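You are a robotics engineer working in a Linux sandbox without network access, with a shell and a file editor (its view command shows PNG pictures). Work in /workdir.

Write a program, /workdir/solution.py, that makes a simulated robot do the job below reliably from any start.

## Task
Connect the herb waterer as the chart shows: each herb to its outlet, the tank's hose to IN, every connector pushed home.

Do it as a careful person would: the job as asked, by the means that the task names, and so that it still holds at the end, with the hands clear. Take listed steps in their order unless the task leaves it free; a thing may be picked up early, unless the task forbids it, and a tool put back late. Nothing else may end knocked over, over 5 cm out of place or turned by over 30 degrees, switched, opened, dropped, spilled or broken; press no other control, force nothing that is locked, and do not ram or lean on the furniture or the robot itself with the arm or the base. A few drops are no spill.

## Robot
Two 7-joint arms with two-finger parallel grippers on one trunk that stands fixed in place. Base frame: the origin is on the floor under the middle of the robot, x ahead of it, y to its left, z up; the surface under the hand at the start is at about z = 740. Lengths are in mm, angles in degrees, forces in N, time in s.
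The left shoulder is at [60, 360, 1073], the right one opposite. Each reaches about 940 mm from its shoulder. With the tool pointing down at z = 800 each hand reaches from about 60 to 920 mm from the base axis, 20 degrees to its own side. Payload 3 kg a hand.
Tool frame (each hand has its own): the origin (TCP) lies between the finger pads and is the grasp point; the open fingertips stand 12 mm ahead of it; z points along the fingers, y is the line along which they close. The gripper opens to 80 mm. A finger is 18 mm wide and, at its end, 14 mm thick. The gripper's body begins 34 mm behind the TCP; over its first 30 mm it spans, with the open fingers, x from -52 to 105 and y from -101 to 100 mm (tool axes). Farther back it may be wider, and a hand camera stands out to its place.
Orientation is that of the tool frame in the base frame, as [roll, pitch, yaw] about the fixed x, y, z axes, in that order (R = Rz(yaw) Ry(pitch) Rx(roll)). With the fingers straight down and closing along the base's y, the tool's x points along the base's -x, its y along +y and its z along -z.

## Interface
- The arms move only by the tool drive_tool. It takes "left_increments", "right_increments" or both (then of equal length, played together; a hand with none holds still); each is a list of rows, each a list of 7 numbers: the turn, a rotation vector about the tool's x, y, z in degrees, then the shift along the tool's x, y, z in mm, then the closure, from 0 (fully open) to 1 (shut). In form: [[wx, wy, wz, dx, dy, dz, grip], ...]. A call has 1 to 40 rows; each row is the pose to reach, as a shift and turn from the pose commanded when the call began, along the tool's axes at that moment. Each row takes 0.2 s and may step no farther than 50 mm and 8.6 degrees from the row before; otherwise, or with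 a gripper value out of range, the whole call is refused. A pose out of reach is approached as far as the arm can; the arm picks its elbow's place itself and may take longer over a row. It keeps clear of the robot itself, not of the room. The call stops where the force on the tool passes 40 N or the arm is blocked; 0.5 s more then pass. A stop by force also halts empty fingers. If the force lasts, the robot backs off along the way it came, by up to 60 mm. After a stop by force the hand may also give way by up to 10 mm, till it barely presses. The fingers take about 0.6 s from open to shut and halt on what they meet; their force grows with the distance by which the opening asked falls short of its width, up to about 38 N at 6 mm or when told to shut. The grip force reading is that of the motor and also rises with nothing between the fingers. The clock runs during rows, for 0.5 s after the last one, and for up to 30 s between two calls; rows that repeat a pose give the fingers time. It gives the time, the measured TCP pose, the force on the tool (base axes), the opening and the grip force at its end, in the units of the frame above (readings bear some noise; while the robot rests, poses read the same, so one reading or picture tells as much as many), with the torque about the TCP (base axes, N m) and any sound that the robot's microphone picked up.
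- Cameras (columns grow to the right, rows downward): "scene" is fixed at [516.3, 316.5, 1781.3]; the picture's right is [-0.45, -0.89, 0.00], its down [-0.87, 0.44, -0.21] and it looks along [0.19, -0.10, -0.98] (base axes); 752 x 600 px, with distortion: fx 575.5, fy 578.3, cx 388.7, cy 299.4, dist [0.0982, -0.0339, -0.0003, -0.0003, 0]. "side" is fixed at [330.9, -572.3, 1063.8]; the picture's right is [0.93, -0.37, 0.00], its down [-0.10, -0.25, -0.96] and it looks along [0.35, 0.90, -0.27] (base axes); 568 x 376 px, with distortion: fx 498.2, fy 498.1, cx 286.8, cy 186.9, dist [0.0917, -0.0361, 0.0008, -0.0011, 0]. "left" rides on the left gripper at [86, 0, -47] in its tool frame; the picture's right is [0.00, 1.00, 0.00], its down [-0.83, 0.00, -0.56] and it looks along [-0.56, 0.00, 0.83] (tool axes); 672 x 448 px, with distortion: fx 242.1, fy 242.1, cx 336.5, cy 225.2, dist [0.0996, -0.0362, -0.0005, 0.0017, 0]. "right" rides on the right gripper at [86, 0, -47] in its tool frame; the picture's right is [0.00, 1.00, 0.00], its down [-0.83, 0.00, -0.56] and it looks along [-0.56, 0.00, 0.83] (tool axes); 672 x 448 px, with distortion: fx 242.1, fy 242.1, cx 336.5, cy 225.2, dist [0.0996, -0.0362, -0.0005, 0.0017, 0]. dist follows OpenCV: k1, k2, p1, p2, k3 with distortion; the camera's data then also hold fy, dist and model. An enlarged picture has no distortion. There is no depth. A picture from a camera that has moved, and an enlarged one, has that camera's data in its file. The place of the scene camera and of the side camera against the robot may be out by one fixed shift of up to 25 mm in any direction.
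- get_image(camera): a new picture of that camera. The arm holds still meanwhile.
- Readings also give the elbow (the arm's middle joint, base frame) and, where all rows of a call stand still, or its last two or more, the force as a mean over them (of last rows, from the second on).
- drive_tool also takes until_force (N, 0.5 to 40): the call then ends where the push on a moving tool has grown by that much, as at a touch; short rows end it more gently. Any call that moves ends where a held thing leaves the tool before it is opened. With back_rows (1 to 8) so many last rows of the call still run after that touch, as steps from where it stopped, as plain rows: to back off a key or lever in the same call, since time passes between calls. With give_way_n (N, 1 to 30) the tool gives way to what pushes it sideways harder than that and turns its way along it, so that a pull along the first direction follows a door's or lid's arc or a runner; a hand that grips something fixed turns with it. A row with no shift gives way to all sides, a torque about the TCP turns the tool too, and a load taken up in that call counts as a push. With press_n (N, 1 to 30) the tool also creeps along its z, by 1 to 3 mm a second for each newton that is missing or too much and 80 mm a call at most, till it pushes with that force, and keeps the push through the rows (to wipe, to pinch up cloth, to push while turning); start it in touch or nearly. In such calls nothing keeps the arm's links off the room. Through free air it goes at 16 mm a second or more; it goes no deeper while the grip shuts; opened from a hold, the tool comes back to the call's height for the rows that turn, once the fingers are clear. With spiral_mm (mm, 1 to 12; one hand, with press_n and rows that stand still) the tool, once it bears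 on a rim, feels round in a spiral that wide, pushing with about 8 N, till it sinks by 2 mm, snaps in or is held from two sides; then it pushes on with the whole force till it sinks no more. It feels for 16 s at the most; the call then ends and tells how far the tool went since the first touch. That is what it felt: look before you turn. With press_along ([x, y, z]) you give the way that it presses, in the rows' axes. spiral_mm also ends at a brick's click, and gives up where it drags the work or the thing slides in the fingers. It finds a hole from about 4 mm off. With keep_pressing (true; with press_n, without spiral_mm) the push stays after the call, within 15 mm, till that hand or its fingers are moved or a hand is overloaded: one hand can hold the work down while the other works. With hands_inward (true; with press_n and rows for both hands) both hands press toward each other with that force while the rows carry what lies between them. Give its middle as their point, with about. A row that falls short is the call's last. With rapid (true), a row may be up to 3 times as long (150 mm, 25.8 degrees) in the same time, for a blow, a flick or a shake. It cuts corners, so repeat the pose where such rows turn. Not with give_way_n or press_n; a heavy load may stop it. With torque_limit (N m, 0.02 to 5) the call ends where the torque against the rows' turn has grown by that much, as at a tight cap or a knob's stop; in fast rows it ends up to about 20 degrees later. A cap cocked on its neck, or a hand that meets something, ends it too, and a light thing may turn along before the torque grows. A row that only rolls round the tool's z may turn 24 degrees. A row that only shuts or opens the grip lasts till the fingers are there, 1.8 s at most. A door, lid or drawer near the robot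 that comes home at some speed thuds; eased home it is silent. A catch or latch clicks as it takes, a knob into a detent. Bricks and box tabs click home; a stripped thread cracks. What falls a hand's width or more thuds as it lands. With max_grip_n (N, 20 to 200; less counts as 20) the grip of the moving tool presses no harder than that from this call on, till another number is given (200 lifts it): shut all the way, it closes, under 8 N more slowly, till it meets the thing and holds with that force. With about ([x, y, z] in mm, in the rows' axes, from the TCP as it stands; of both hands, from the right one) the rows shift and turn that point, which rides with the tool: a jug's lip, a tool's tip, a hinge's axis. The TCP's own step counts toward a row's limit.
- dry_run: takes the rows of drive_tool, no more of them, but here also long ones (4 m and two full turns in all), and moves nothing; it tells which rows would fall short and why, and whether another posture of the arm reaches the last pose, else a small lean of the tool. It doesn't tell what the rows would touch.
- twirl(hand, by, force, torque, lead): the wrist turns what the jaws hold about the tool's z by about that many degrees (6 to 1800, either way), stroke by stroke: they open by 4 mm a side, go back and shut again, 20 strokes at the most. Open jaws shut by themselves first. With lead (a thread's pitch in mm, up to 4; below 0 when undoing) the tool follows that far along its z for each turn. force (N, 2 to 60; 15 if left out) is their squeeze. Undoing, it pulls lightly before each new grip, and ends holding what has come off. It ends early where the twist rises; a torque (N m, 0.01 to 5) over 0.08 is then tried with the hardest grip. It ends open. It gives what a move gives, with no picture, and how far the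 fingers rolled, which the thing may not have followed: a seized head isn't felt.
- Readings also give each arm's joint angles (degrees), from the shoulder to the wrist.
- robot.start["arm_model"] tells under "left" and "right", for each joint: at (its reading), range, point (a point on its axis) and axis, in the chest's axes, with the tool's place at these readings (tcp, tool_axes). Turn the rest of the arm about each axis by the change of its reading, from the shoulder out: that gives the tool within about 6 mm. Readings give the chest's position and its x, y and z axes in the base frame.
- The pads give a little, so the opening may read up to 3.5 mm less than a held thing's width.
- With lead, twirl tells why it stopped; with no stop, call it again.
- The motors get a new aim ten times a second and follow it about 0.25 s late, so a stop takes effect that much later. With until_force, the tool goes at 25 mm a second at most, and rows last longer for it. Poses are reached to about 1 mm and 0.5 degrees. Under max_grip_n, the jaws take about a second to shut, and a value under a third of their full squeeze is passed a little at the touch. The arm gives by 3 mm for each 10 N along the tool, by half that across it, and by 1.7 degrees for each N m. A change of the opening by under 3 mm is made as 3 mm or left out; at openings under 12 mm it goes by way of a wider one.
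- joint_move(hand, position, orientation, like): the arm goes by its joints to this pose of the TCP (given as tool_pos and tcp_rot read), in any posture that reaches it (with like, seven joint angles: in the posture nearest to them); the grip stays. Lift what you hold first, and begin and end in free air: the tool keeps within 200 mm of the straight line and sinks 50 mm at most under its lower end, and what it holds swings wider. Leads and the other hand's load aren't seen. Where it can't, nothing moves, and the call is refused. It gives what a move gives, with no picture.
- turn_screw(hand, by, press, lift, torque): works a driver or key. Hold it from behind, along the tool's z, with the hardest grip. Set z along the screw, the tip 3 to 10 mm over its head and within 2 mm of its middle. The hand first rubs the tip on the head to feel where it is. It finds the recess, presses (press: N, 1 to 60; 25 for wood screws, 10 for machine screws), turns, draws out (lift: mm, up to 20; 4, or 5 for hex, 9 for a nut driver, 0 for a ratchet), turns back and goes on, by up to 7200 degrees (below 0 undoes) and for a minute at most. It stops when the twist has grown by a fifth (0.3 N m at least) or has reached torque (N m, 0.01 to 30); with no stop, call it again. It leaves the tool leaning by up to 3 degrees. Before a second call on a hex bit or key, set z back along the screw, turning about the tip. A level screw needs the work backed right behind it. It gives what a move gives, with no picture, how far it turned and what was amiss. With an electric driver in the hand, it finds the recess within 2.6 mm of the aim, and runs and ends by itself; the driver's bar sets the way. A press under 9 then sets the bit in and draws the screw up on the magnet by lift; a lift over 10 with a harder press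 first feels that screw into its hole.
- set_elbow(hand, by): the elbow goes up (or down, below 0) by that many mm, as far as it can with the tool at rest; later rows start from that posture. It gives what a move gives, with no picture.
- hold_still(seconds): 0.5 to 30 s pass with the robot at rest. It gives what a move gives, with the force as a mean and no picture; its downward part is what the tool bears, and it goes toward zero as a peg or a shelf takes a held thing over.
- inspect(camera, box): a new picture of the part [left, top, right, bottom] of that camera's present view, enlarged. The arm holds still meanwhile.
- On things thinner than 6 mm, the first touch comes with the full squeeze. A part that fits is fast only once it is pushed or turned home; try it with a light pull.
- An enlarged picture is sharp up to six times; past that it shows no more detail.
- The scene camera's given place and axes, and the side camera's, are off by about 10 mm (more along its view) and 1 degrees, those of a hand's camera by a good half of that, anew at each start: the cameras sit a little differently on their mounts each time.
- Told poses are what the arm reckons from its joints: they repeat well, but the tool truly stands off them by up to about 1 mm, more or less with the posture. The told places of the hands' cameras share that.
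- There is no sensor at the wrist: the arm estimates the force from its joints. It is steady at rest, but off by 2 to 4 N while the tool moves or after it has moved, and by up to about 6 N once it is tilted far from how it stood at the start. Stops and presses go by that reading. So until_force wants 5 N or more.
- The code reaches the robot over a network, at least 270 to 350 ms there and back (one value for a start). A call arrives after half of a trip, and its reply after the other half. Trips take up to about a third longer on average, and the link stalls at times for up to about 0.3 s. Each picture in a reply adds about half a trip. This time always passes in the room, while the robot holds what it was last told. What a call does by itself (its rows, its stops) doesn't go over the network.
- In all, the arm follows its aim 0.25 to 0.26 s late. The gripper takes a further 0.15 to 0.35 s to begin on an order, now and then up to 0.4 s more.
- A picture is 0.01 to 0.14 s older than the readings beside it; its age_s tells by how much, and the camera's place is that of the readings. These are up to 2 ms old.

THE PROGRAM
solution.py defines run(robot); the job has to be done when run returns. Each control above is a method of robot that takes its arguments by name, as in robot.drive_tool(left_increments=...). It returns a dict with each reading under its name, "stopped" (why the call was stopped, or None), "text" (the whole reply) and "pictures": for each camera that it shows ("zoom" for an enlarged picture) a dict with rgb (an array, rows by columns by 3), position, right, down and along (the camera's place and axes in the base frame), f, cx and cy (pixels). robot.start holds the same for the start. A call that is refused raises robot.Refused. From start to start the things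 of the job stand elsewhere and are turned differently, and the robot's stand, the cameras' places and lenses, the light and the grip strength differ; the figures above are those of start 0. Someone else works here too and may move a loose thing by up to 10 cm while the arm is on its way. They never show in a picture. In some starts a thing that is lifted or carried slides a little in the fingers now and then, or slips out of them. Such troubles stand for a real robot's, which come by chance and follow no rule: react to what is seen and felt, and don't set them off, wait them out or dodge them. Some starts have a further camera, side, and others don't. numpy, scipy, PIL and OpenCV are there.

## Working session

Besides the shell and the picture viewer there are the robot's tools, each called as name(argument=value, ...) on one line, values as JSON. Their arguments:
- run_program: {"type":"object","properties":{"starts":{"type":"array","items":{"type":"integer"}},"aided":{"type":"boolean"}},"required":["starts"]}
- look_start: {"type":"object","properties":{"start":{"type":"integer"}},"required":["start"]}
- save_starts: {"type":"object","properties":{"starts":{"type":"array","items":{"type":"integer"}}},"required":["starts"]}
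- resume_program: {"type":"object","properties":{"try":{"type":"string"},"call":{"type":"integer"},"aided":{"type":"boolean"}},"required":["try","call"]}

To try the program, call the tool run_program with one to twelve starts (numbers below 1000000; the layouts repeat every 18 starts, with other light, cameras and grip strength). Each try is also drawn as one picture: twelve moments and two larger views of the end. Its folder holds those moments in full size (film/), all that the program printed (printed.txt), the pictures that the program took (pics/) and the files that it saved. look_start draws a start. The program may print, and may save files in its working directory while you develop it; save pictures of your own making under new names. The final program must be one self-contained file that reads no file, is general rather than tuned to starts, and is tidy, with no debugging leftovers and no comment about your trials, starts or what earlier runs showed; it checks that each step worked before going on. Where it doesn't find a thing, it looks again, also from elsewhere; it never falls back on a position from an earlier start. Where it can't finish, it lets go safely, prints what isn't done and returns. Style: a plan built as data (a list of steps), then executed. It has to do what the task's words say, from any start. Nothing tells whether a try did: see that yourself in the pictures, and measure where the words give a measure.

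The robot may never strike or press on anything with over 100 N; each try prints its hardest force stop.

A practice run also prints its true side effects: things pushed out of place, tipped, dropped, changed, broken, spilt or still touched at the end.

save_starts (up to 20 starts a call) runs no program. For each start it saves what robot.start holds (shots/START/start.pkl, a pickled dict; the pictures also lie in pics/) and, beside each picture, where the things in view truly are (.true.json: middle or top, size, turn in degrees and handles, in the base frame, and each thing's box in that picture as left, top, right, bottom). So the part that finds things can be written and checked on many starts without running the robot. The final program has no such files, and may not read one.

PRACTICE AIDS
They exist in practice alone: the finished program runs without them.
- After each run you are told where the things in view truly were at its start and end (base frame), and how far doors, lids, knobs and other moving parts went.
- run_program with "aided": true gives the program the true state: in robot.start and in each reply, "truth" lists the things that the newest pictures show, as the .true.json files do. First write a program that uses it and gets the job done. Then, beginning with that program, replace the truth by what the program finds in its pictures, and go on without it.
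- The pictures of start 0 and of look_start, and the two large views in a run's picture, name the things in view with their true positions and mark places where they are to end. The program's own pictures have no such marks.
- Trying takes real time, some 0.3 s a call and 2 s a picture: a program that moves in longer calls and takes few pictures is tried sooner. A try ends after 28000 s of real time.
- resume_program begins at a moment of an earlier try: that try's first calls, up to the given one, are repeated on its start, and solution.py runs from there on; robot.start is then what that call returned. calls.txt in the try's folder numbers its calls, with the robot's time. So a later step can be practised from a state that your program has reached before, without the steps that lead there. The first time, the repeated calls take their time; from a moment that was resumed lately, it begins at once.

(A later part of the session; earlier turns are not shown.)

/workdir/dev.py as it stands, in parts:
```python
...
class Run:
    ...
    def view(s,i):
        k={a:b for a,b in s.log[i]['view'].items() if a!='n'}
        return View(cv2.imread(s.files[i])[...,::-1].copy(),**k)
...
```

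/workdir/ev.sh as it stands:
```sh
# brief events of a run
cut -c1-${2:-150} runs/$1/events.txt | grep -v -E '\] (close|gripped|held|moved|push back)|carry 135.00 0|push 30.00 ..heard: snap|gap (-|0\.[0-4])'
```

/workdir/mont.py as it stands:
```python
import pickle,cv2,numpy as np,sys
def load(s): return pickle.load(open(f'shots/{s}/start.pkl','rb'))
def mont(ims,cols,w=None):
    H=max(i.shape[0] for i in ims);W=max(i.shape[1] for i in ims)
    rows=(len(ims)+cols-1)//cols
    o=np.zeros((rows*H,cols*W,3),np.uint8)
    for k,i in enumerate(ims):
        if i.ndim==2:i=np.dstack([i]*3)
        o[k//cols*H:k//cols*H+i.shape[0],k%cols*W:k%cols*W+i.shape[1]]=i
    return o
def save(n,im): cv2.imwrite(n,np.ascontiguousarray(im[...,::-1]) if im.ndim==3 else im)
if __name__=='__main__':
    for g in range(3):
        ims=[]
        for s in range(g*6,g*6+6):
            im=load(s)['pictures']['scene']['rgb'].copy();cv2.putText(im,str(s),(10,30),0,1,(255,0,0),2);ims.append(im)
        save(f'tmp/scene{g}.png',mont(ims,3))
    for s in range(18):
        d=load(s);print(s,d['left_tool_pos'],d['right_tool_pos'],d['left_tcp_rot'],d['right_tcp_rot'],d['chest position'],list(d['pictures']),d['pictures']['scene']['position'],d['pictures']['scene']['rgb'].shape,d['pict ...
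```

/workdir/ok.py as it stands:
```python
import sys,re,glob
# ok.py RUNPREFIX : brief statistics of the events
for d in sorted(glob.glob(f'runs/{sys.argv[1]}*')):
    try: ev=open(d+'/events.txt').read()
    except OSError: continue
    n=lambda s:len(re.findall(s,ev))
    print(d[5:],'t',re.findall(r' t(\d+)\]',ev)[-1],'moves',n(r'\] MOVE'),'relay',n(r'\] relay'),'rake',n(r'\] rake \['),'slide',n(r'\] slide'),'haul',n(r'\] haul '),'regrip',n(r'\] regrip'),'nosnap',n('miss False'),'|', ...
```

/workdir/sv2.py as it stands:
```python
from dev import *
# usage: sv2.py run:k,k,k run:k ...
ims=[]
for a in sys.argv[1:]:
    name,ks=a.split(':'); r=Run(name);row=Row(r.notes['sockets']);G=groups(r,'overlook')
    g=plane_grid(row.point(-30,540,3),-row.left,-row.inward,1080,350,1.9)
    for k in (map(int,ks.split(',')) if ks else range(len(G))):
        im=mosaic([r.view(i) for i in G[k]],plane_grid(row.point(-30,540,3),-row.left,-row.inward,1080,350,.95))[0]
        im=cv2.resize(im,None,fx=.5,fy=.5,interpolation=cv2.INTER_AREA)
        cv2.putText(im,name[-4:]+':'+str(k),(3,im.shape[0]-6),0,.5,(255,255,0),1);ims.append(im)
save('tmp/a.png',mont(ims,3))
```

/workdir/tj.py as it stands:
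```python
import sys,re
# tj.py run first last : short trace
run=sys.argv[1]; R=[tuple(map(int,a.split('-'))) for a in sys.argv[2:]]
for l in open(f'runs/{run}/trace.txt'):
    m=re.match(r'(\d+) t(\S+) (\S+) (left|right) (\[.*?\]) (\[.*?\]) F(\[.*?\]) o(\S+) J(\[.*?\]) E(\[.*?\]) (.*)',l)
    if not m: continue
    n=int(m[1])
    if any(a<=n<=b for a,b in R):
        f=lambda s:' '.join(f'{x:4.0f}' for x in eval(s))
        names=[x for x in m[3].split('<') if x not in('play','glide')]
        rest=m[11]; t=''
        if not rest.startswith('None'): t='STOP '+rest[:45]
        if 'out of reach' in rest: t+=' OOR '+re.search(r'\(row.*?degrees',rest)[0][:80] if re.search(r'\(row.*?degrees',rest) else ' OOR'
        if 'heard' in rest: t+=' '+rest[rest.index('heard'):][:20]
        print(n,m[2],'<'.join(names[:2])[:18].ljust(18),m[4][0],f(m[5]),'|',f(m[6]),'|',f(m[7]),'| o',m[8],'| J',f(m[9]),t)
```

run_program(starts=[117,120,111,114,116,124], aided=true)

```text
start 117: the program ran to its end; ended at 1233 s after 641 calls; force stops 0; side effects: none; picture: runs/035_start117/film.png
truly, at the start (base frame, mm): black tube middle [335.0, -6.0, 743.0]; green connector middle [339.0, 291.0, 748.0], turned 167.0 degrees; green connector middle [331.0, -303.0, 748.0], turned 175.0 degrees; black tube middle [437.0, 196.0, 743.0]; green connector middle [492.0, 485.0, 748.0], turned 176.0 degrees; green connector middle [379.0, -94.0, 748.0], turned 165.0 degrees; black tube middle [430.0, -27.0, 744.0]; green connector middle [408.0, 266.0, 748.0], turned -76.0 degrees; green connector middle [429.0, -324.0, 748.0], turned 172.0 degrees; black tube middle [465.0, 98.0, 744.0]; green connector middle [439.0, 390.0, 748.0], turned -73.0 degrees;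 green connector middle [464.0, -198.0, 748.0], turned -180.0 degrees; black tube middle [489.0, 26.0, 743.0]; green connector middle [492.0, 323.0, 748.0], turned 166.0 degrees; green connector middle [486.0, -270.0, 748.0], turned 175.0 degrees; blue hose middle [518.0, -244.0, 745.0]
truly, at the end (base frame, mm): black tube middle [441.0, -43.0, 757.0]; green connector middle [567.0, -14.0, 779.0], turned 20.0 degrees; green connector middle [568.0, -185.0, 780.0], turned 133.0 degrees; black tube middle [442.0, 212.0, 758.0]; green connector middle [568.0, 394.0, 780.0], turned 26.0 degrees; green connector middle [567.0, 24.0, 780.0], turned 165.0 degrees; black tube middle [438.0, 129.0, 755.0]; green connector middle [568.0, 295.0, 780.0], turned 54.0 degrees; green connector middle [568.0, -52.0, 780.0], turned 179.0 degrees; black tube middle [418.0, 133.0, 758.0]; green connector middle [568.0, 195.0, 780.0], turned -87.0 degrees; green connector middle [567.0, 99.0, 780.0], turned -167.0 degrees; black tube middle [448.0, -84.0, 757.0]; green connector middle [567.0, 62.0, 780.0], turned -9.0 degrees; green connector middle [568.0, -285.0, 780.0], turned 128.0 degrees; blue hose middle [489.0, -257.0, 752.0]
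pot 1 to outlet 3 (from the left): the left hand does not reach [516. 428. 817.]
All connectors are home.

start 120: the program ran to its end; ended at 1706 s after 905 calls; force stops 4, the hardest at 40 N; side effects: none; picture: runs/035_start120/film.png
truly, at the start (base frame, mm): black tube middle [538.0, -29.0, 743.0]; green connector middle [549.0, 268.0, 748.0], turned 166.0 degrees; green connector middle [528.0, -325.0, 748.0], turned 174.0 degrees; black tube middle [577.0, 132.0, 743.0]; green connector middle [564.0, 428.0, 748.0], turned 171.0 degrees; green connector middle [589.0, -165.0, 748.0], turned 178.0 degrees; black tube middle [712.0, -58.0, 743.0]; green connector middle [745.0, 237.0, 748.0], turned 162.0 degrees; green connector middle [679.0, -353.0, 748.0], turned 169.0 degrees; black tube middle [660.0, 114.0, 744.0]; green connector middle [679.0, 410.0, 748.0], turned -2.0 degrees; green connector middle [643.0, -183.0, 748.0], turned 179.0 degrees; black tube middle [668.0, 0.0, 743.0]; green connector middle [699.0, 295.0, 748.0], turned 158.0 degrees; green connector middle [639.0, -295.0, 748.0], turned 167.0 degrees; blue hose middle [734.0, -244.0, 745.0]
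truly, at the end (base frame, mm): black tube middle [663.0, 55.0, 767.0]; green connector middle [768.0, 189.0, 780.0], turned 15.0 degrees; green connector middle [768.0, 100.0, 780.0], turned 104.0 degrees; black tube middle [646.0, 188.0, 762.0]; green connector middle [768.0, 389.0, 780.0], turned -14.0 degrees; green connector middle [768.0, 24.0, 780.0], turned -130.0 degrees; black tube middle [637.0, 112.0, 756.0]; green connector middle [768.0, 290.0, 780.0], turned -42.0 degrees; green connector middle [768.0, -52.0, 780.0], turned 178.0 degrees; black tube middle [633.0, -60.0, 760.0]; green connector middle [768.0, -14.0, 780.0], turned -90.0 degrees; green connector middle [768.0, -193.0, 780.0], turned 112.0 degrees; black tube middle [639.0, -113.0, 757.0]; green connector middle [768.0, 62.0, 780.0], turned 11.0 degrees; green connector middle [768.0, -293.0, 780.0], turned -112.0 degrees; blue hose middle [692.0, -255.0, 752.0]
pot 5 to outlet 2 (from the left): the socket is not in sight
pot 5 to outlet 2 (from the left): the connector stays 8.7 mm short of home
pot 4 to outlet 4 (from the left): the connector has not stayed in its socket
pot 4 to outlet 4 (from the left): the connector has not stayed in its socket
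pot 4 to outlet 4 (from the left): the connector has not stayed in its socket
pot 4 to outlet 4 (from the left): the connector has not stayed in its socket
pot 5 to outlet 2 (from the left): the connector has not stayed in its socket
pot 4 to outlet 4 (from the left): the connector has slipped in the fingers
All connectors are home.

start 111: the program ran to its end; ended at 1076 s after 577 calls; force stops 15, the hardest at 56 N; side effects: hw pump tipped; hw tank tipped; hw tube a on the floor; hw tube a on the floor; hw tube b on the floor; picture: runs/035_start111/film.png
truly, at the start (base frame, mm): black tube middle [436.0, 13.0, 743.0]; green connector middle [437.0, 310.0, 748.0], turned 168.0 degrees; green connector middle [434.0, -283.0, 748.0], turned 175.0 degrees; black tube middle [466.0, 93.0, 743.0]; green connector middle [444.0, 389.0, 748.0], turned 172.0 degrees; green connector middle [488.0, -203.0, 748.0], turned 180.0 degrees; black tube middle [525.0, -70.0, 743.0]; green connector middle [502.0, 226.0, 748.0], turned 145.0 degrees; green connector middle [554.0, -366.0, 748.0], turned 166.0 degrees; black tube middle [533.0, 90.0, 743.0]; green connector middle [505.0, 385.0, 748.0], turned 164.0 degrees; green connector middle [554.0, -207.0, 748.0], turned 179.0 degrees; black tube middle [614.0, 82.0, 743.0]; green connector middle [626.0, 378.0, 748.0], turned 158.0 degrees; green connector middle [601.0, -215.0, 748.0], turned 103.0 degrees; blue hose middle [601.0, -236.0, 746.0]
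truly, at the end (base frame, mm): black tube middle [371.0, -330.0, 6.0]; green connector middle [431.0, -594.0, 8.0], turned -4.0 degrees; green connector middle [166.0, -186.0, 49.0], turned -49.0 degrees; black tube middle [356.0, 511.0, 3.0]; green connector middle [195.0, 312.0, 8.0], turned -58.0 degrees; green connector middle [269.0, 699.0, 8.0], turned 70.0 degrees; black tube middle [568.0, -64.0, 865.0]; green connector middle [450.0, -16.0, 869.0], turned -111.0 degrees; green connector middle [525.0, 71.0, 848.0], turned 56.0 degrees; black tube middle [509.0, 140.0, 751.0]; green connector middle [668.0, 309.0, 780.0], turned -4.0 degrees; green connector middle [584.0, -94.0, 750.0], turned 140.0 degrees; black tube middle [489.0, 250.0, 749.0]; green connector middle [668.0, 409.0, 780.0], turned -14.0 degrees; green connector middle [523.0, 0.0, 748.0], turned 130.0 degrees; blue hose middle [548.0, 136.0, 812.0]
 2 to outlet 5 (from the left): the right hand was stopped: stopped in row 4 (right hand): the force on the tool passed its limit at 40 N (the readings are from after the stop); the commanded pose is now the measured one
pot 4 to outlet 4 (from the left): the fingers came down on something
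pot 3 to outlet 1 (from the left): the left hand was stopped: stopped in row 13 (left hand): the force on the tool passed its limit at 49 N (the readings are from after the stop); the commanded pose is now the measured one
pot 4 to outlet 4 (from the left): there is no room to take the connector
pot 3 to outlet 1 (from the left): the right hand was stopped: stopped in row 3 (right hand): the force on the tool passed its limit at 41 N (the readings are from after the stop); the commanded pose is now the measured one
pot 3 to outlet 1 (from the left): the right hand was stopped: stopped in row 3 (right hand): the force on the tool passed its limit at 56 N (the readings are from after the stop); the commanded pose is now the measured one
pot 3 to outlet 1 (from the left): the left hand was stopped: stopped in row 3 (left hand): the force on the tool passed its limit at 40 N (the readings are from after the stop); the commanded pose is now the measured one
pot 4 to outlet 4 (from the left): the left hand was stopped: stopped in row 4 (left hand): the force on the tool passed its limit at 45 N (the readings are from after the stop); the commanded pose is now the measured one
pot 4 to outlet 4 (from the left): the left hand was stopped: stopped in row 3 (left hand): the force on the tool passed its limit at 40 N (the readings are from after the stop); the commanded pose is now the measured one
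pot 1 to outlet 3 (from the left): the left hand was stopped: stopped in row 6 (left hand): the force on the tool passed its limit at 40 N (the readings are from after the stop); the commanded pose is now the measured one
pot 2 to outlet 5 (from the left): the left hand was stopped: stopped in row 6 (left hand): the force on the tool passed its limit at 40 N (the readings are from after the stop); the commanded pose is now the measured one
pot 5 to outlet 2 (from the left): the connector has not stayed in its socket
the tank's hose to IN: the left hand does not reach [662. -86. 865.]
Not done: pot 1 to outlet 3 (from the left); pot 2 to outlet 5 (from the left); pot 3 to outlet 1 (from the left); pot 4 to outlet 4 (from the left); pot 5 to outlet 2 (from the left); the tank's hose to IN

start 114: the program ran to its end; ended at 1040 s after 571 calls; force stops 0; side effects: none; picture: runs/035_start114/film.png
truly, at the start (base frame, mm): black tube middle [425.0, 253.0, 743.0]; green connector middle [427.0, 550.0, 748.0], turned 168.0 degrees; green connector middle [423.0, -44.0, 748.0], turned 175.0 degrees; black tube middle [507.0, 299.0, 744.0]; green connector middle [503.0, 595.0, 748.0], turned 138.0 degrees; green connector middle [475.0, 10.0, 748.0], turned -112.0 degrees; black tube middle [491.0, 202.0, 743.0]; green connector middle [463.0, 495.0, 748.0], turned 164.0 degrees; green connector middle [526.0, -90.0, 748.0], turned 170.0 degrees; black tube middle [555.0, 298.0, 743.0]; green connector middle [568.0, 594.0, 748.0], turned 156.0 degrees; green connector middle [543.0, 1.0, 748.0], turned 170.0 degrees; black tube middle [602.0, 189.0, 743.0]; green connector middle [628.0, 485.0, 748.0], turned 163.0 degrees; green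 connector middle [576.0, -106.0, 748.0], turned 171.0 degrees; blue hose middle [619.0, -35.0, 745.0]
truly, at the end (base frame, mm): black tube middle [533.0, 147.0, 759.0]; green connector middle [668.0, 188.0, 780.0], turned 29.0 degrees; green connector middle [668.0, 14.0, 780.0], turned -176.0 degrees; black tube middle [540.0, 333.0, 757.0]; green connector middle [668.0, 493.0, 780.0], turned -23.0 degrees; green connector middle [668.0, 150.0, 780.0], turned 158.0 degrees; black tube middle [516.0, 352.0, 757.0]; green connector middle [668.0, 393.0, 780.0], turned -16.0 degrees; green connector middle [668.0, 302.0, 780.0], turned 155.0 degrees; black tube middle [545.0, 394.0, 757.0]; green connector middle [668.0, 593.0, 780.0], turned -8.0 degrees; green connector middle [668.0, 226.0, 780.0], turned -99.0 degrees; black tube middle [539.0, 88.0, 754.0]; green connector middle [668.0, 264.0, 779.0], turned -4.0 degrees; green connector middle [668.0, -86.0, 780.0], turned -161.0 degrees; blue hose middle [581.0, -50.0, 752.0]
All connectors are home.

start 116: the program ran to its end; ended at 1032 s after 559 calls; force stops 2, the hardest at 40 N; side effects: none; picture: runs/035_start116/film.png
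truly, at the start (base frame, mm): black tube middle [554.0, 168.0, 743.0]; green connector middle [531.0, 464.0, 748.0], turned 171.0 degrees; green connector middle [578.0, -127.0, 748.0], turned 180.0 degrees; black tube middle [617.0, 350.0, 743.0]; green connector middle [642.0, 645.0, 748.0], turned 160.0 degrees; green connector middle [589.0, 54.0, 748.0], turned 167.0 degrees; black tube middle [624.0, 204.0, 744.0]; green connector middle [604.0, 499.0, 748.0], turned -78.0 degrees; green connector middle [628.0, -93.0, 748.0], turned 172.0 degrees; black tube middle [648.0, 266.0, 743.0]; green connector middle [651.0, 563.0, 748.0], turned 166.0 degrees; green connector middle [645.0, -31.0, 748.0], turned 175.0 degrees; black tube middle [700.0, 204.0, 743.0]; green connector middle [707.0, 501.0, 748.0], turned 168.0 degrees; green connector middle [693.0, -93.0, 748.0], turned 174.0 degrees; blue hose middle [716.0, -49.0, 745.0]
truly, at the end (base frame, mm): black tube middle [634.0, 149.0, 759.0]; green connector middle [768.0, 186.0, 780.0], turned -43.0 degrees; green connector middle [768.0, 15.0, 780.0], turned -179.0 degrees; black tube middle [642.0, 333.0, 758.0]; green connector middle [768.0, 499.0, 780.0], turned 14.0 degrees; green connector middle [768.0, 148.0, 780.0], turned -173.0 degrees; black tube middle [617.0, 340.0, 757.0]; green connector middle [768.0, 399.0, 780.0], turned -56.0 degrees; green connector middle [768.0, 300.0, 780.0], turned 163.0 degrees; black tube middle [646.0, 398.0, 757.0]; green connector middle [768.0, 599.0, 780.0], turned 56.0 degrees; green connector middle [768.0, 224.0, 780.0], turned -84.0 degrees; black tube middle [639.0, 85.0, 754.0]; green connector middle [768.0, 262.0, 780.0], turned -43.0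 degrees; green connector middle [768.0, -85.0, 780.0], turned -164.0 degrees; blue hose middle [693.0, -61.0, 752.0]
All connectors are home.

start 124: the program ran to its end; ended at 987 s after 519 calls; force stops 2, the hardest at 40 N; side effects: none; picture: runs/035_start124/film.png
truly, at the start (base frame, mm): black tube middle [351.0, 29.0, 743.0]; green connector middle [346.0, 326.0, 748.0], turned 168.0 degrees; green connector middle [357.0, -268.0, 748.0], turned 177.0 degrees; black tube middle [395.0, 201.0, 743.0]; green connector middle [405.0, 498.0, 748.0], turned 164.0 degrees; green connector middle [384.0, -95.0, 748.0], turned 173.0 degrees; black tube middle [425.0, 7.0, 743.0]; green connector middle [425.0, 303.0, 748.0], turned 166.0 degrees; green connector middle [424.0, -290.0, 748.0], turned 175.0 degrees; black tube middle [555.0, 228.0, 743.0]; green connector middle [552.0, 525.0, 748.0], turned 155.0 degrees; green connector middle [567.0, -68.0, 748.0], turned 167.0 degrees; black tube middle [524.0, 124.0, 743.0]; green connector middle [504.0, 421.0, 748.0], turned 162.0 degrees; green connector middle [546.0, -172.0, 748.0], turned -180.0 degrees; blue hose middle [495.0, -194.0, 745.0]
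truly, at the end (base frame, mm): black tube middle [415.0, 195.0, 758.0]; green connector middle [568.0, 235.0, 780.0], turned 36.0 degrees; green connector middle [568.0, 149.0, 780.0], turned 133.0 degrees; black tube middle [435.0, 161.0, 757.0]; green connector middle [568.0, 334.0, 780.0], turned -18.0 degrees; green connector middle [568.0, -3.0, 780.0], turned -150.0 degrees; black tube middle [417.0, -55.0, 758.0]; green connector middle [568.0, 35.0, 780.0], turned 0.0 degrees; green connector middle [568.0, -135.0, 780.0], turned 139.0 degrees; black tube middle [441.0, 254.0, 757.0]; green connector middle [568.0, 435.0, 780.0], turned -24.0 degrees; green connector middle [568.0, 73.0, 780.0], turned -135.0 degrees; black tube middle [442.0, -54.0, 754.0]; green connector middle [568.0, 112.0, 780.0], turned -79.0 degrees; green connector middle [568.0, -235.0, 780.0], turned -172.0 degrees; blue hose middle [480.0, -204.0, 756.0]
All connectors are home.
```

```bash
cd /workdir; python ok.py 035 | cut -c1-150; sh ev.sh 035_start111 190 | grep -v -E 'miss True|\] box' | head -50; grep -n -E "passed its limit" runs/035_start111/trace.txt | cut -c1-130 | head
```

```text
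035_start111 t 1072 moves 22 relay 10 rake 3 slide 0 haul 0 regrip 1 nosnap 0 | ['the right hand was stopped: stopped in row 5 ', 'the right hand was 
035_start114 t 1037 moves 19 relay 5 rake 3 slide 0 haul 0 regrip 0 nosnap 0 | ['All connectors are home.']
035_start116 t 1028 moves 17 relay 2 rake 4 slide 0 haul 0 regrip 3 nosnap 2 | ['All connectors are home.']
035_start117 t 1229 moves 23 relay 3 rake 8 slide 0 haul 0 regrip 1 nosnap 0 | ['the left hand does not reach [516. 428. 817.]', 'All connectors are h
035_start120 t 1702 moves 23 relay 1 rake 4 slide 0 haul 0 regrip 11 nosnap 8 | ['the socket is not in sight', 'the connector stays 8.7 mm short of ho
035_start124 t 983 moves 16 relay 2 rake 3 slide 0 haul 0 regrip 1 nosnap 0 | ['All connectors are home.']
[60 p31 t103] tank 5.00 right [  33.4 -447.3   44.5] [-0.  39.   0.1] F[-8.1  1.1  2.9] o0.0
[68 p36 t111] ORDER 222 [((0, 5), 66), ((4, 10), 155), ((8,), 77), ((1, 7), 147), ((2, 3), 244), ((6, 9), 214)]
[68 p36 t111] MOVE pot 1 to outlet 3 0 [ 52.6 344.2   7.5] 88 73 [76, 80, 84, 73, 73] 11 280.00
[68 p36 t111] rake [ 37.2 340.2  19.5] left
[81 p41 t142] ORDER 214 [((0, 5), 78), ((4, 10), 155), ((8,), 77), ((1, 7), 147), ((2, 3), 244), ((6, 9), 214)]
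[81 p41 t142] MOVE pot 1 to outlet 3 0 [137.9 328.3   7.6] 118 77 [90, 77, 90, 90, 77] 11 280.00
[110 p52 t196] MOVE pot 1 to outlet 3 5 [  92.6 -152.9    7.6] 274 76 [76, 90, 85, 90, 76] 10 281.00
[110 p52 t196] rake [  77.4 -149.    19.5] right
[123 p57 t225] MOVE pot 1 to outlet 3 5 [ 136.8 -151.8    7.6] 261 85 [85, 90, 90, 90, 85] 10 280.00
[152 p68 t281] ORDER 214 [((4, 10), 163), ((8,), 89), ((1, 7), 170), ((2, 3), 244), ((6, 9), 214)]
[152 p68 t281] MOVE pot 5 to outlet 2 10 [ 126.6 -401.2    7.5] 273 90 [90, 83, 90, 83] 9 281.00
[180 p79 t335] MOVE pot 5 to outlet 2 4 [206.4 168.2   7.6] 102 90 [90, 86, 86, 90] 8 280.00
[209 p90 t388] ORDER 188 [((8,), 89), ((1, 7), 170), ((2, 3), 243), ((6, 9), 224)]
[209 p90 t388] MOVE the tank's hose t 8 [ 96.7 -46.7   7.5] 88 None [90, 90, 90] 7 279.00
[209 p90 t388] rake [ 81.3 -50.7  19.5] right
[213 p90 t406] rake stopped right [122.2 -50.5  20.6] [ 0.1 21.9 -0.1] F[-0.6  0.8  2.5] o0.0
[222 p95 t414] ORDER 159 [((8,), 102), ((1, 7), 169), ((2, 3), 243), ((6, 9), 224)]
[222 p95 t414] MOVE the tank's hose t 8 [139.7 -55.1   7.5] 104 None [90, 90, 90] 7 280.00
[245 p101 t464] gap 0.92 [-1.3 -0.   0. ]
[248 p101 t471] regrip right [  20.6 -139.    45.5] [ 0.8 31.9  0.2] F[0.8 2.1 3.4] o14.2
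[250 p101 t478] push 33.00 [] [ 1.  -0.   0.6] -0.30 [-5.4  1.6  4.8] [-0.3  0.2 -0.4]
[260 p107 t487] ORDER 146 [((1, 7), 169), ((2, 3), 243), ((6, 9), 223)]
[260 p107 t487] MOVE pot 2 to outlet 5 1 [177.8 348.6   7.5] 78 90 [90, 90, 90] 6 280.00
[289 p118 t542] MOVE pot 2 to outlet 5 7 [ 127.5 -232.     7.5] 280 90 [90, 90, 90] 5 280.00
[308 p123 t582] PRINT pot 2 to outlet 5 (from the left): the right hand was stopped: stopped in row 5 (right hand): the force on the tool passed its limit at 40 N (the readings are from afte
[324 p128 t616] push 33.00 [] [-32.2   0.    0.7] 0.40 [1.8 0.7 1.3] [0.  0.4 0. ]
[336 p133 t639] push 33.00 [] [-32.6  -1.6  -0.4] 0.20 [-0.9  1.5  0.6] [-0.1  0.3 -0.2]
[347 p138 t662] PRINT pot 2 to outlet 5 (from the left): the right hand was stopped: stopped in row 4 (right hand): the force on the tool passed its limit at 40 N (the readings are from afte
[356 p143 t670] MOVE pot 2 to outlet 5 7 [ 155.7 -172.6    7.6] 304 39 [39, 8, 1, 1] 7 313.00
[356 p143 t670] relay None right 15.70 3.00 0.00 False [ 291.  -322.3   15.6] [ 215.  -330.     7.5] 296.14
[376 p150 t707] MOVE pot 2 to outlet 5 7 [ 155.9 -171.5    7.5] 300 32 [32, 6, 11, 6] 7 317.00
[376 p150 t707] relay None right 20.50 3.00 0.00 False [ 243.3 -238.5   20.2] [195.  -60.    7.5] 291.26
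[398 p157 t747] MOVE pot 2 to outlet 5 7 [ 156.2 -172.8    7.6] 304 24 [24, 2, 2] 5 318.00
[398 p157 t747] relay 7 right 20.50 3.00 0.00 False [ 157.8 -170.2   20.2] [ 145.  -190.     7.5] 303.77
[402 p158 t760] PRINT pot 2 to outlet 5 (from the left): the right hand was stopped: stopped in row 4 (right hand): the force on the tool passed its limit at 40 N (the readings are from afte
[411 p163 t769] MOVE pot 2 to outlet 5 7 [ 156.2 -172.6    7.7] 304 16 [16, 1, 1] 5 318.00
[411 p163 t769] relay 7 right 20.50 -4.00 0.00 False [ 154.1 -175.9   21.1] [ 155.  -200.     7.5] 303.59
[415 p164 t782] PRINT pot 2 to outlet 5 (from the left): the right hand was stopped: stopped in row 4 (right hand): the force on the tool passed its limit at 40 N (the readings are from afte
[424 p169 t790] ORDER 310 [((6, 9), 64), ((2, 3), 262)]
[424 p169 t790] MOVE pot 4 to outlet 4 9 [67.9  4.9  7.5] 334 2 [13, 2, 2] 5 318.00
[424 p169 t790] relay 9 left 15.70 9.00 0.00 True [113.1  18.9  14.4] [115.   -0.    7.5] 334.21
[430 p169 t811] PRINT pot 4 to outlet 4 (from the left): the fingers came down on something
[439 p174 t821] ORDER 305 [((2, 3), 262), ((6, 9), 62)]
[439 p174 t821] MOVE pot 3 to outlet 1 3 [191.1 -63.9   7.5] 298 6 [14, 6, 6] 5 318.00
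[450 p176 t847] PRINT pot 3 to outlet 1 (from the left): the left hand was stopped: stopped in row 13 (left hand): the force on the tool passed its limit at 49 N (the readings are from after
[467 p181 t880] push 33.00 [] [-33.6  -3.4  34.6] -6.62 [-0.2  0.6  0.3] [ 0.1  0.7 -0. ]
[475 p186 t886] ORDER 481 [((6, 9), 125), ((2, 3), 64)]
[475 p186 t886] MOVE pot 4 to outlet 4 9 [  69.6 -317.1    7.5] 292 0 [3, 0, 0] 6 317.00
[475 p186 t886] PRINT pot 4 to outlet 4 (from the left): there is no room to take the connector
[483 p191 t898] ORDER 592 [((2, 3), 45), ((6, 9), 133)]
184:307 t579.8 play<glide<plug<advance<connect right [652.6, -28.6, 807.7] [-179.9, 29.5, -177.6] F[-2.4, -3.8, 2.4] o14.2 J[52.2,
185:308 t581.9 play<glide<move<settle<plug right [661.0, -28.2, 792.8] [-179.9, 30.7, -177.2] F[-7.6, -2.1, 6.3] o14.2 J[52.0, 46.
196:324 t615.6 shift<push<push_box_back<look_round<connect left [666.9, 194.3, 784.4] [-179.4, 33.4, -178.9] F[1.8, 0.7, 1.3] o0.0
209:347 t662.0 play<glide<move<fly<push_box_back right [643.8, -183.6, 841.4] [-179.8, 19.9, -178.5] F[-2.1, 2.5, 4.3] o0.0 J[14.3
244:402 t760.1 play<glide<move<take<relay right [564.5, -125.4, 797.8] [179.9, 20.0, 123.8] F[-0.6, 1.8, 3.1] o21.8 J[45.3, 30.1, 
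251:415 t781.7 play<glide<move<take<relay right [567.9, -130.3, 798.4] [179.8, 19.9, 123.5] F[-2.3, 1.1, 0.6] o21.8 J[45.8, 30.2, 
274:450 t846.9 play<glide<move<carry<sight left [628.5, 41.1, 808.9] [-178.3, 33.0, 170.3] F[3.3, -1.0, 2.5] o3.8 J[52.0, 42.4, -1
285:466 t875.7 play<glide<push_box_back<look_round<connect left [653.2, 207.4, 807.9] [-174.5, 26.8, -177.9] F[3.2, -0.4, 0.4] o0.
295:486 t912.4 play<glide<move<fly<take right [618.7, -217.2, 893.7] [179.3, 12.0, 144.7] F[-2.1, -0.3, 6.5] o28.7 J[22.6, 17.1, -
300:496 t929.5 play<glide<move<fly<take right [622.7, -214.2, 893.7] [178.7, 11.6, 142.9] F[0.0, -0.3, 2.9] o27.5 J[21.5, 17.7, -6
```

```bash
cd /workdir; python sv2.py 035_start111:0,1,2,3,4,5,6,7,8,9,10,11
```

```text
(no output)
```

View /workdir/tmp/a.png

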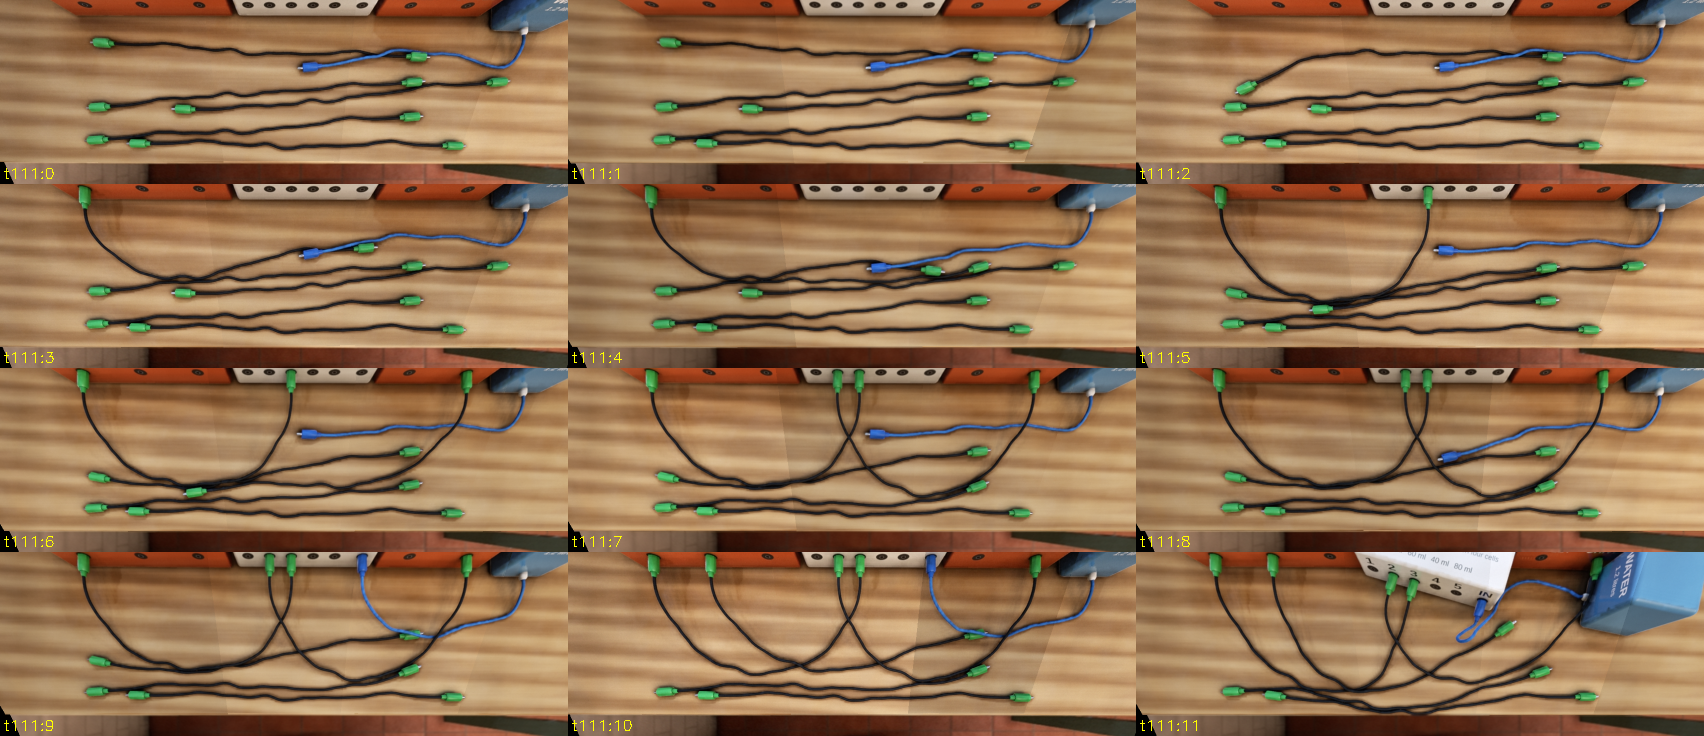

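```bash
cd /workdir; python tj.py 035_start111 289-318 | cut -c1-110; grep -E '^\[(289|29[0-9]|30[0-9]|31[0-9]) ' runs/035_start111/events.txt | cut -c1-150; python - <<'E'
from dev import *
r=Run('035_start111'); ims=[]
for i in range(118,123):
    im=cv2.resize(r.view(i).rgb[::-1,::-1],(540,360)); cv2.putText(im,f'{i} {r.log[i]["tag"]}',(3,14),0,.5,(255,255,0),1); ims.append(im)
save('tmp/a.png',mont(ims,3))
E
```

```text
290 550.2 swing<park         l  350  430 1080 | -180   -0  180 |    3   -3   -2 | o 22.0 | J  -14  -48    1  1
291 554.4 swing<fly          r  551 -187  910 | -180   28  101 |   -0   -0    1 | o 22.0 | J   72   19  -46  1
292 556.1 move<fly           r  552 -188  850 |  180   28  100 |   -2    2    2 | o 22.0 | J   77   32  -50  1
294 558.4 move<take          r  551 -187  795 |  180   28  100 |   -2    2   -0 | o 22.0 | J   78   44  -50  1
296 560.8 move<settle        r  553 -188  773 | -180   28  101 |   -0    0    0 | o 22.0 | J   76   46  -47  1
297 562.3 settle<take        r  552 -188  773 | -180   28  101 |   -0    0    0 | o 22.0 | J   76   46  -47  1
298 564.2 take<plug          r  552 -188  756 | -180   28  102 |    0    1    1 | o 22.0 | J   75   48  -45  1
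299 566.1 set_opening<take   r  552 -188  756 | -180   28  102 |    0    1    1 | o 14.2 | J   75   48  -45  1
300 568.2 move<carry         r  552 -188  819 | -180   28  102 |   -1    2   -1 | o 14.2 | J   81   41  -53  1
301 572.3 move<carry         r  618  -88  819 |  180   29 -179 |   -2   -0    2 | o 14.2 | J   54   36  -29  1
303 574.9 move<sight         r  620  -28  815 | -180   29 -179 |   -1  -11    1 | o 14.2 | J   59   40  -29  1
304 576.5 move<sight         r  618  -23  818 | -180   29 -179 |   -1  -11   -0 | o 14.2 | J   59   39  -29  1
307 579.8 plug<advance       r  653  -29  808 | -180   30 -178 |   -2   -4    2 | o 14.2 | J   52   43  -24  1
308 581.9 move<settle        r  661  -28  793 | -180   31 -177 |   -8   -2    6 | o 14.2 | J   52   46  -24  1
309 584.3 let_go<recover     r  567  -30  793 |  180   31 -178 |   -0    0    4 | o 14.2 | J   69   41  -35  1
310 586.6 let_go<recover     r  571  -31  775 |  180   31 -178 |    2   -2    8 | o 14.2 | J   68   45  -34  1
311 589.1 set_opening<let_go r  572  -30  776 |  180   31 -178 |   -2    2    2 | o 22.3 | J   68   44  -34  1
312 591.6 let_go<recover     r  570  -31  855 |  180   31 -178 |   -2   -0    0 | o 22.3 | J   74   32  -40  1
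313 593.2 rise<fly           r  570  -37  903 | -180   30 -178 |    1   -7  -11 | o 23.2 | J   78   25  -44  1
314 596.2 swing<fly          r  506   26 1169 | -180   -8 -180 |   -3    1    2 | o 22.3 | J   34    9    6   
[289 p118 t542] MOVE pot 2 to outlet 5 7 [ 127.5 -232.     7.5] 280 90 [90, 90, 90] 5 280.00
[295 p120 t558] close [ 126.7 -233.     7.9] 281.31 -0.88 0.71
[299 p120 t566] gripped right [ 129.1 -223.8   16. ] [-78.4  28.5  -0.2] F[0.4 1.2 1. ] o14.2
[300 p120 t568] carry 135.00 0
[305 p122 t576] box [37.4 18.3 -9.5] 0.75
[306 p123 t576] held [ 0.   0.1 -1.2] 0.00 -0.83 -0.08 0.47
[308 p123 t582] PRINT pot 2 to outlet 5 (from the left): the right hand was stopped: stopped in row 5 (right hand): the force on the tool passed its l
[319 p128 t596] moved [0, 1, 2] [0.6 0.6 0.6 9.1 9.1 9.1]
[319 p128 t596] moved [9, 10] [-1.1 -0.2  9.3  9.3]
```

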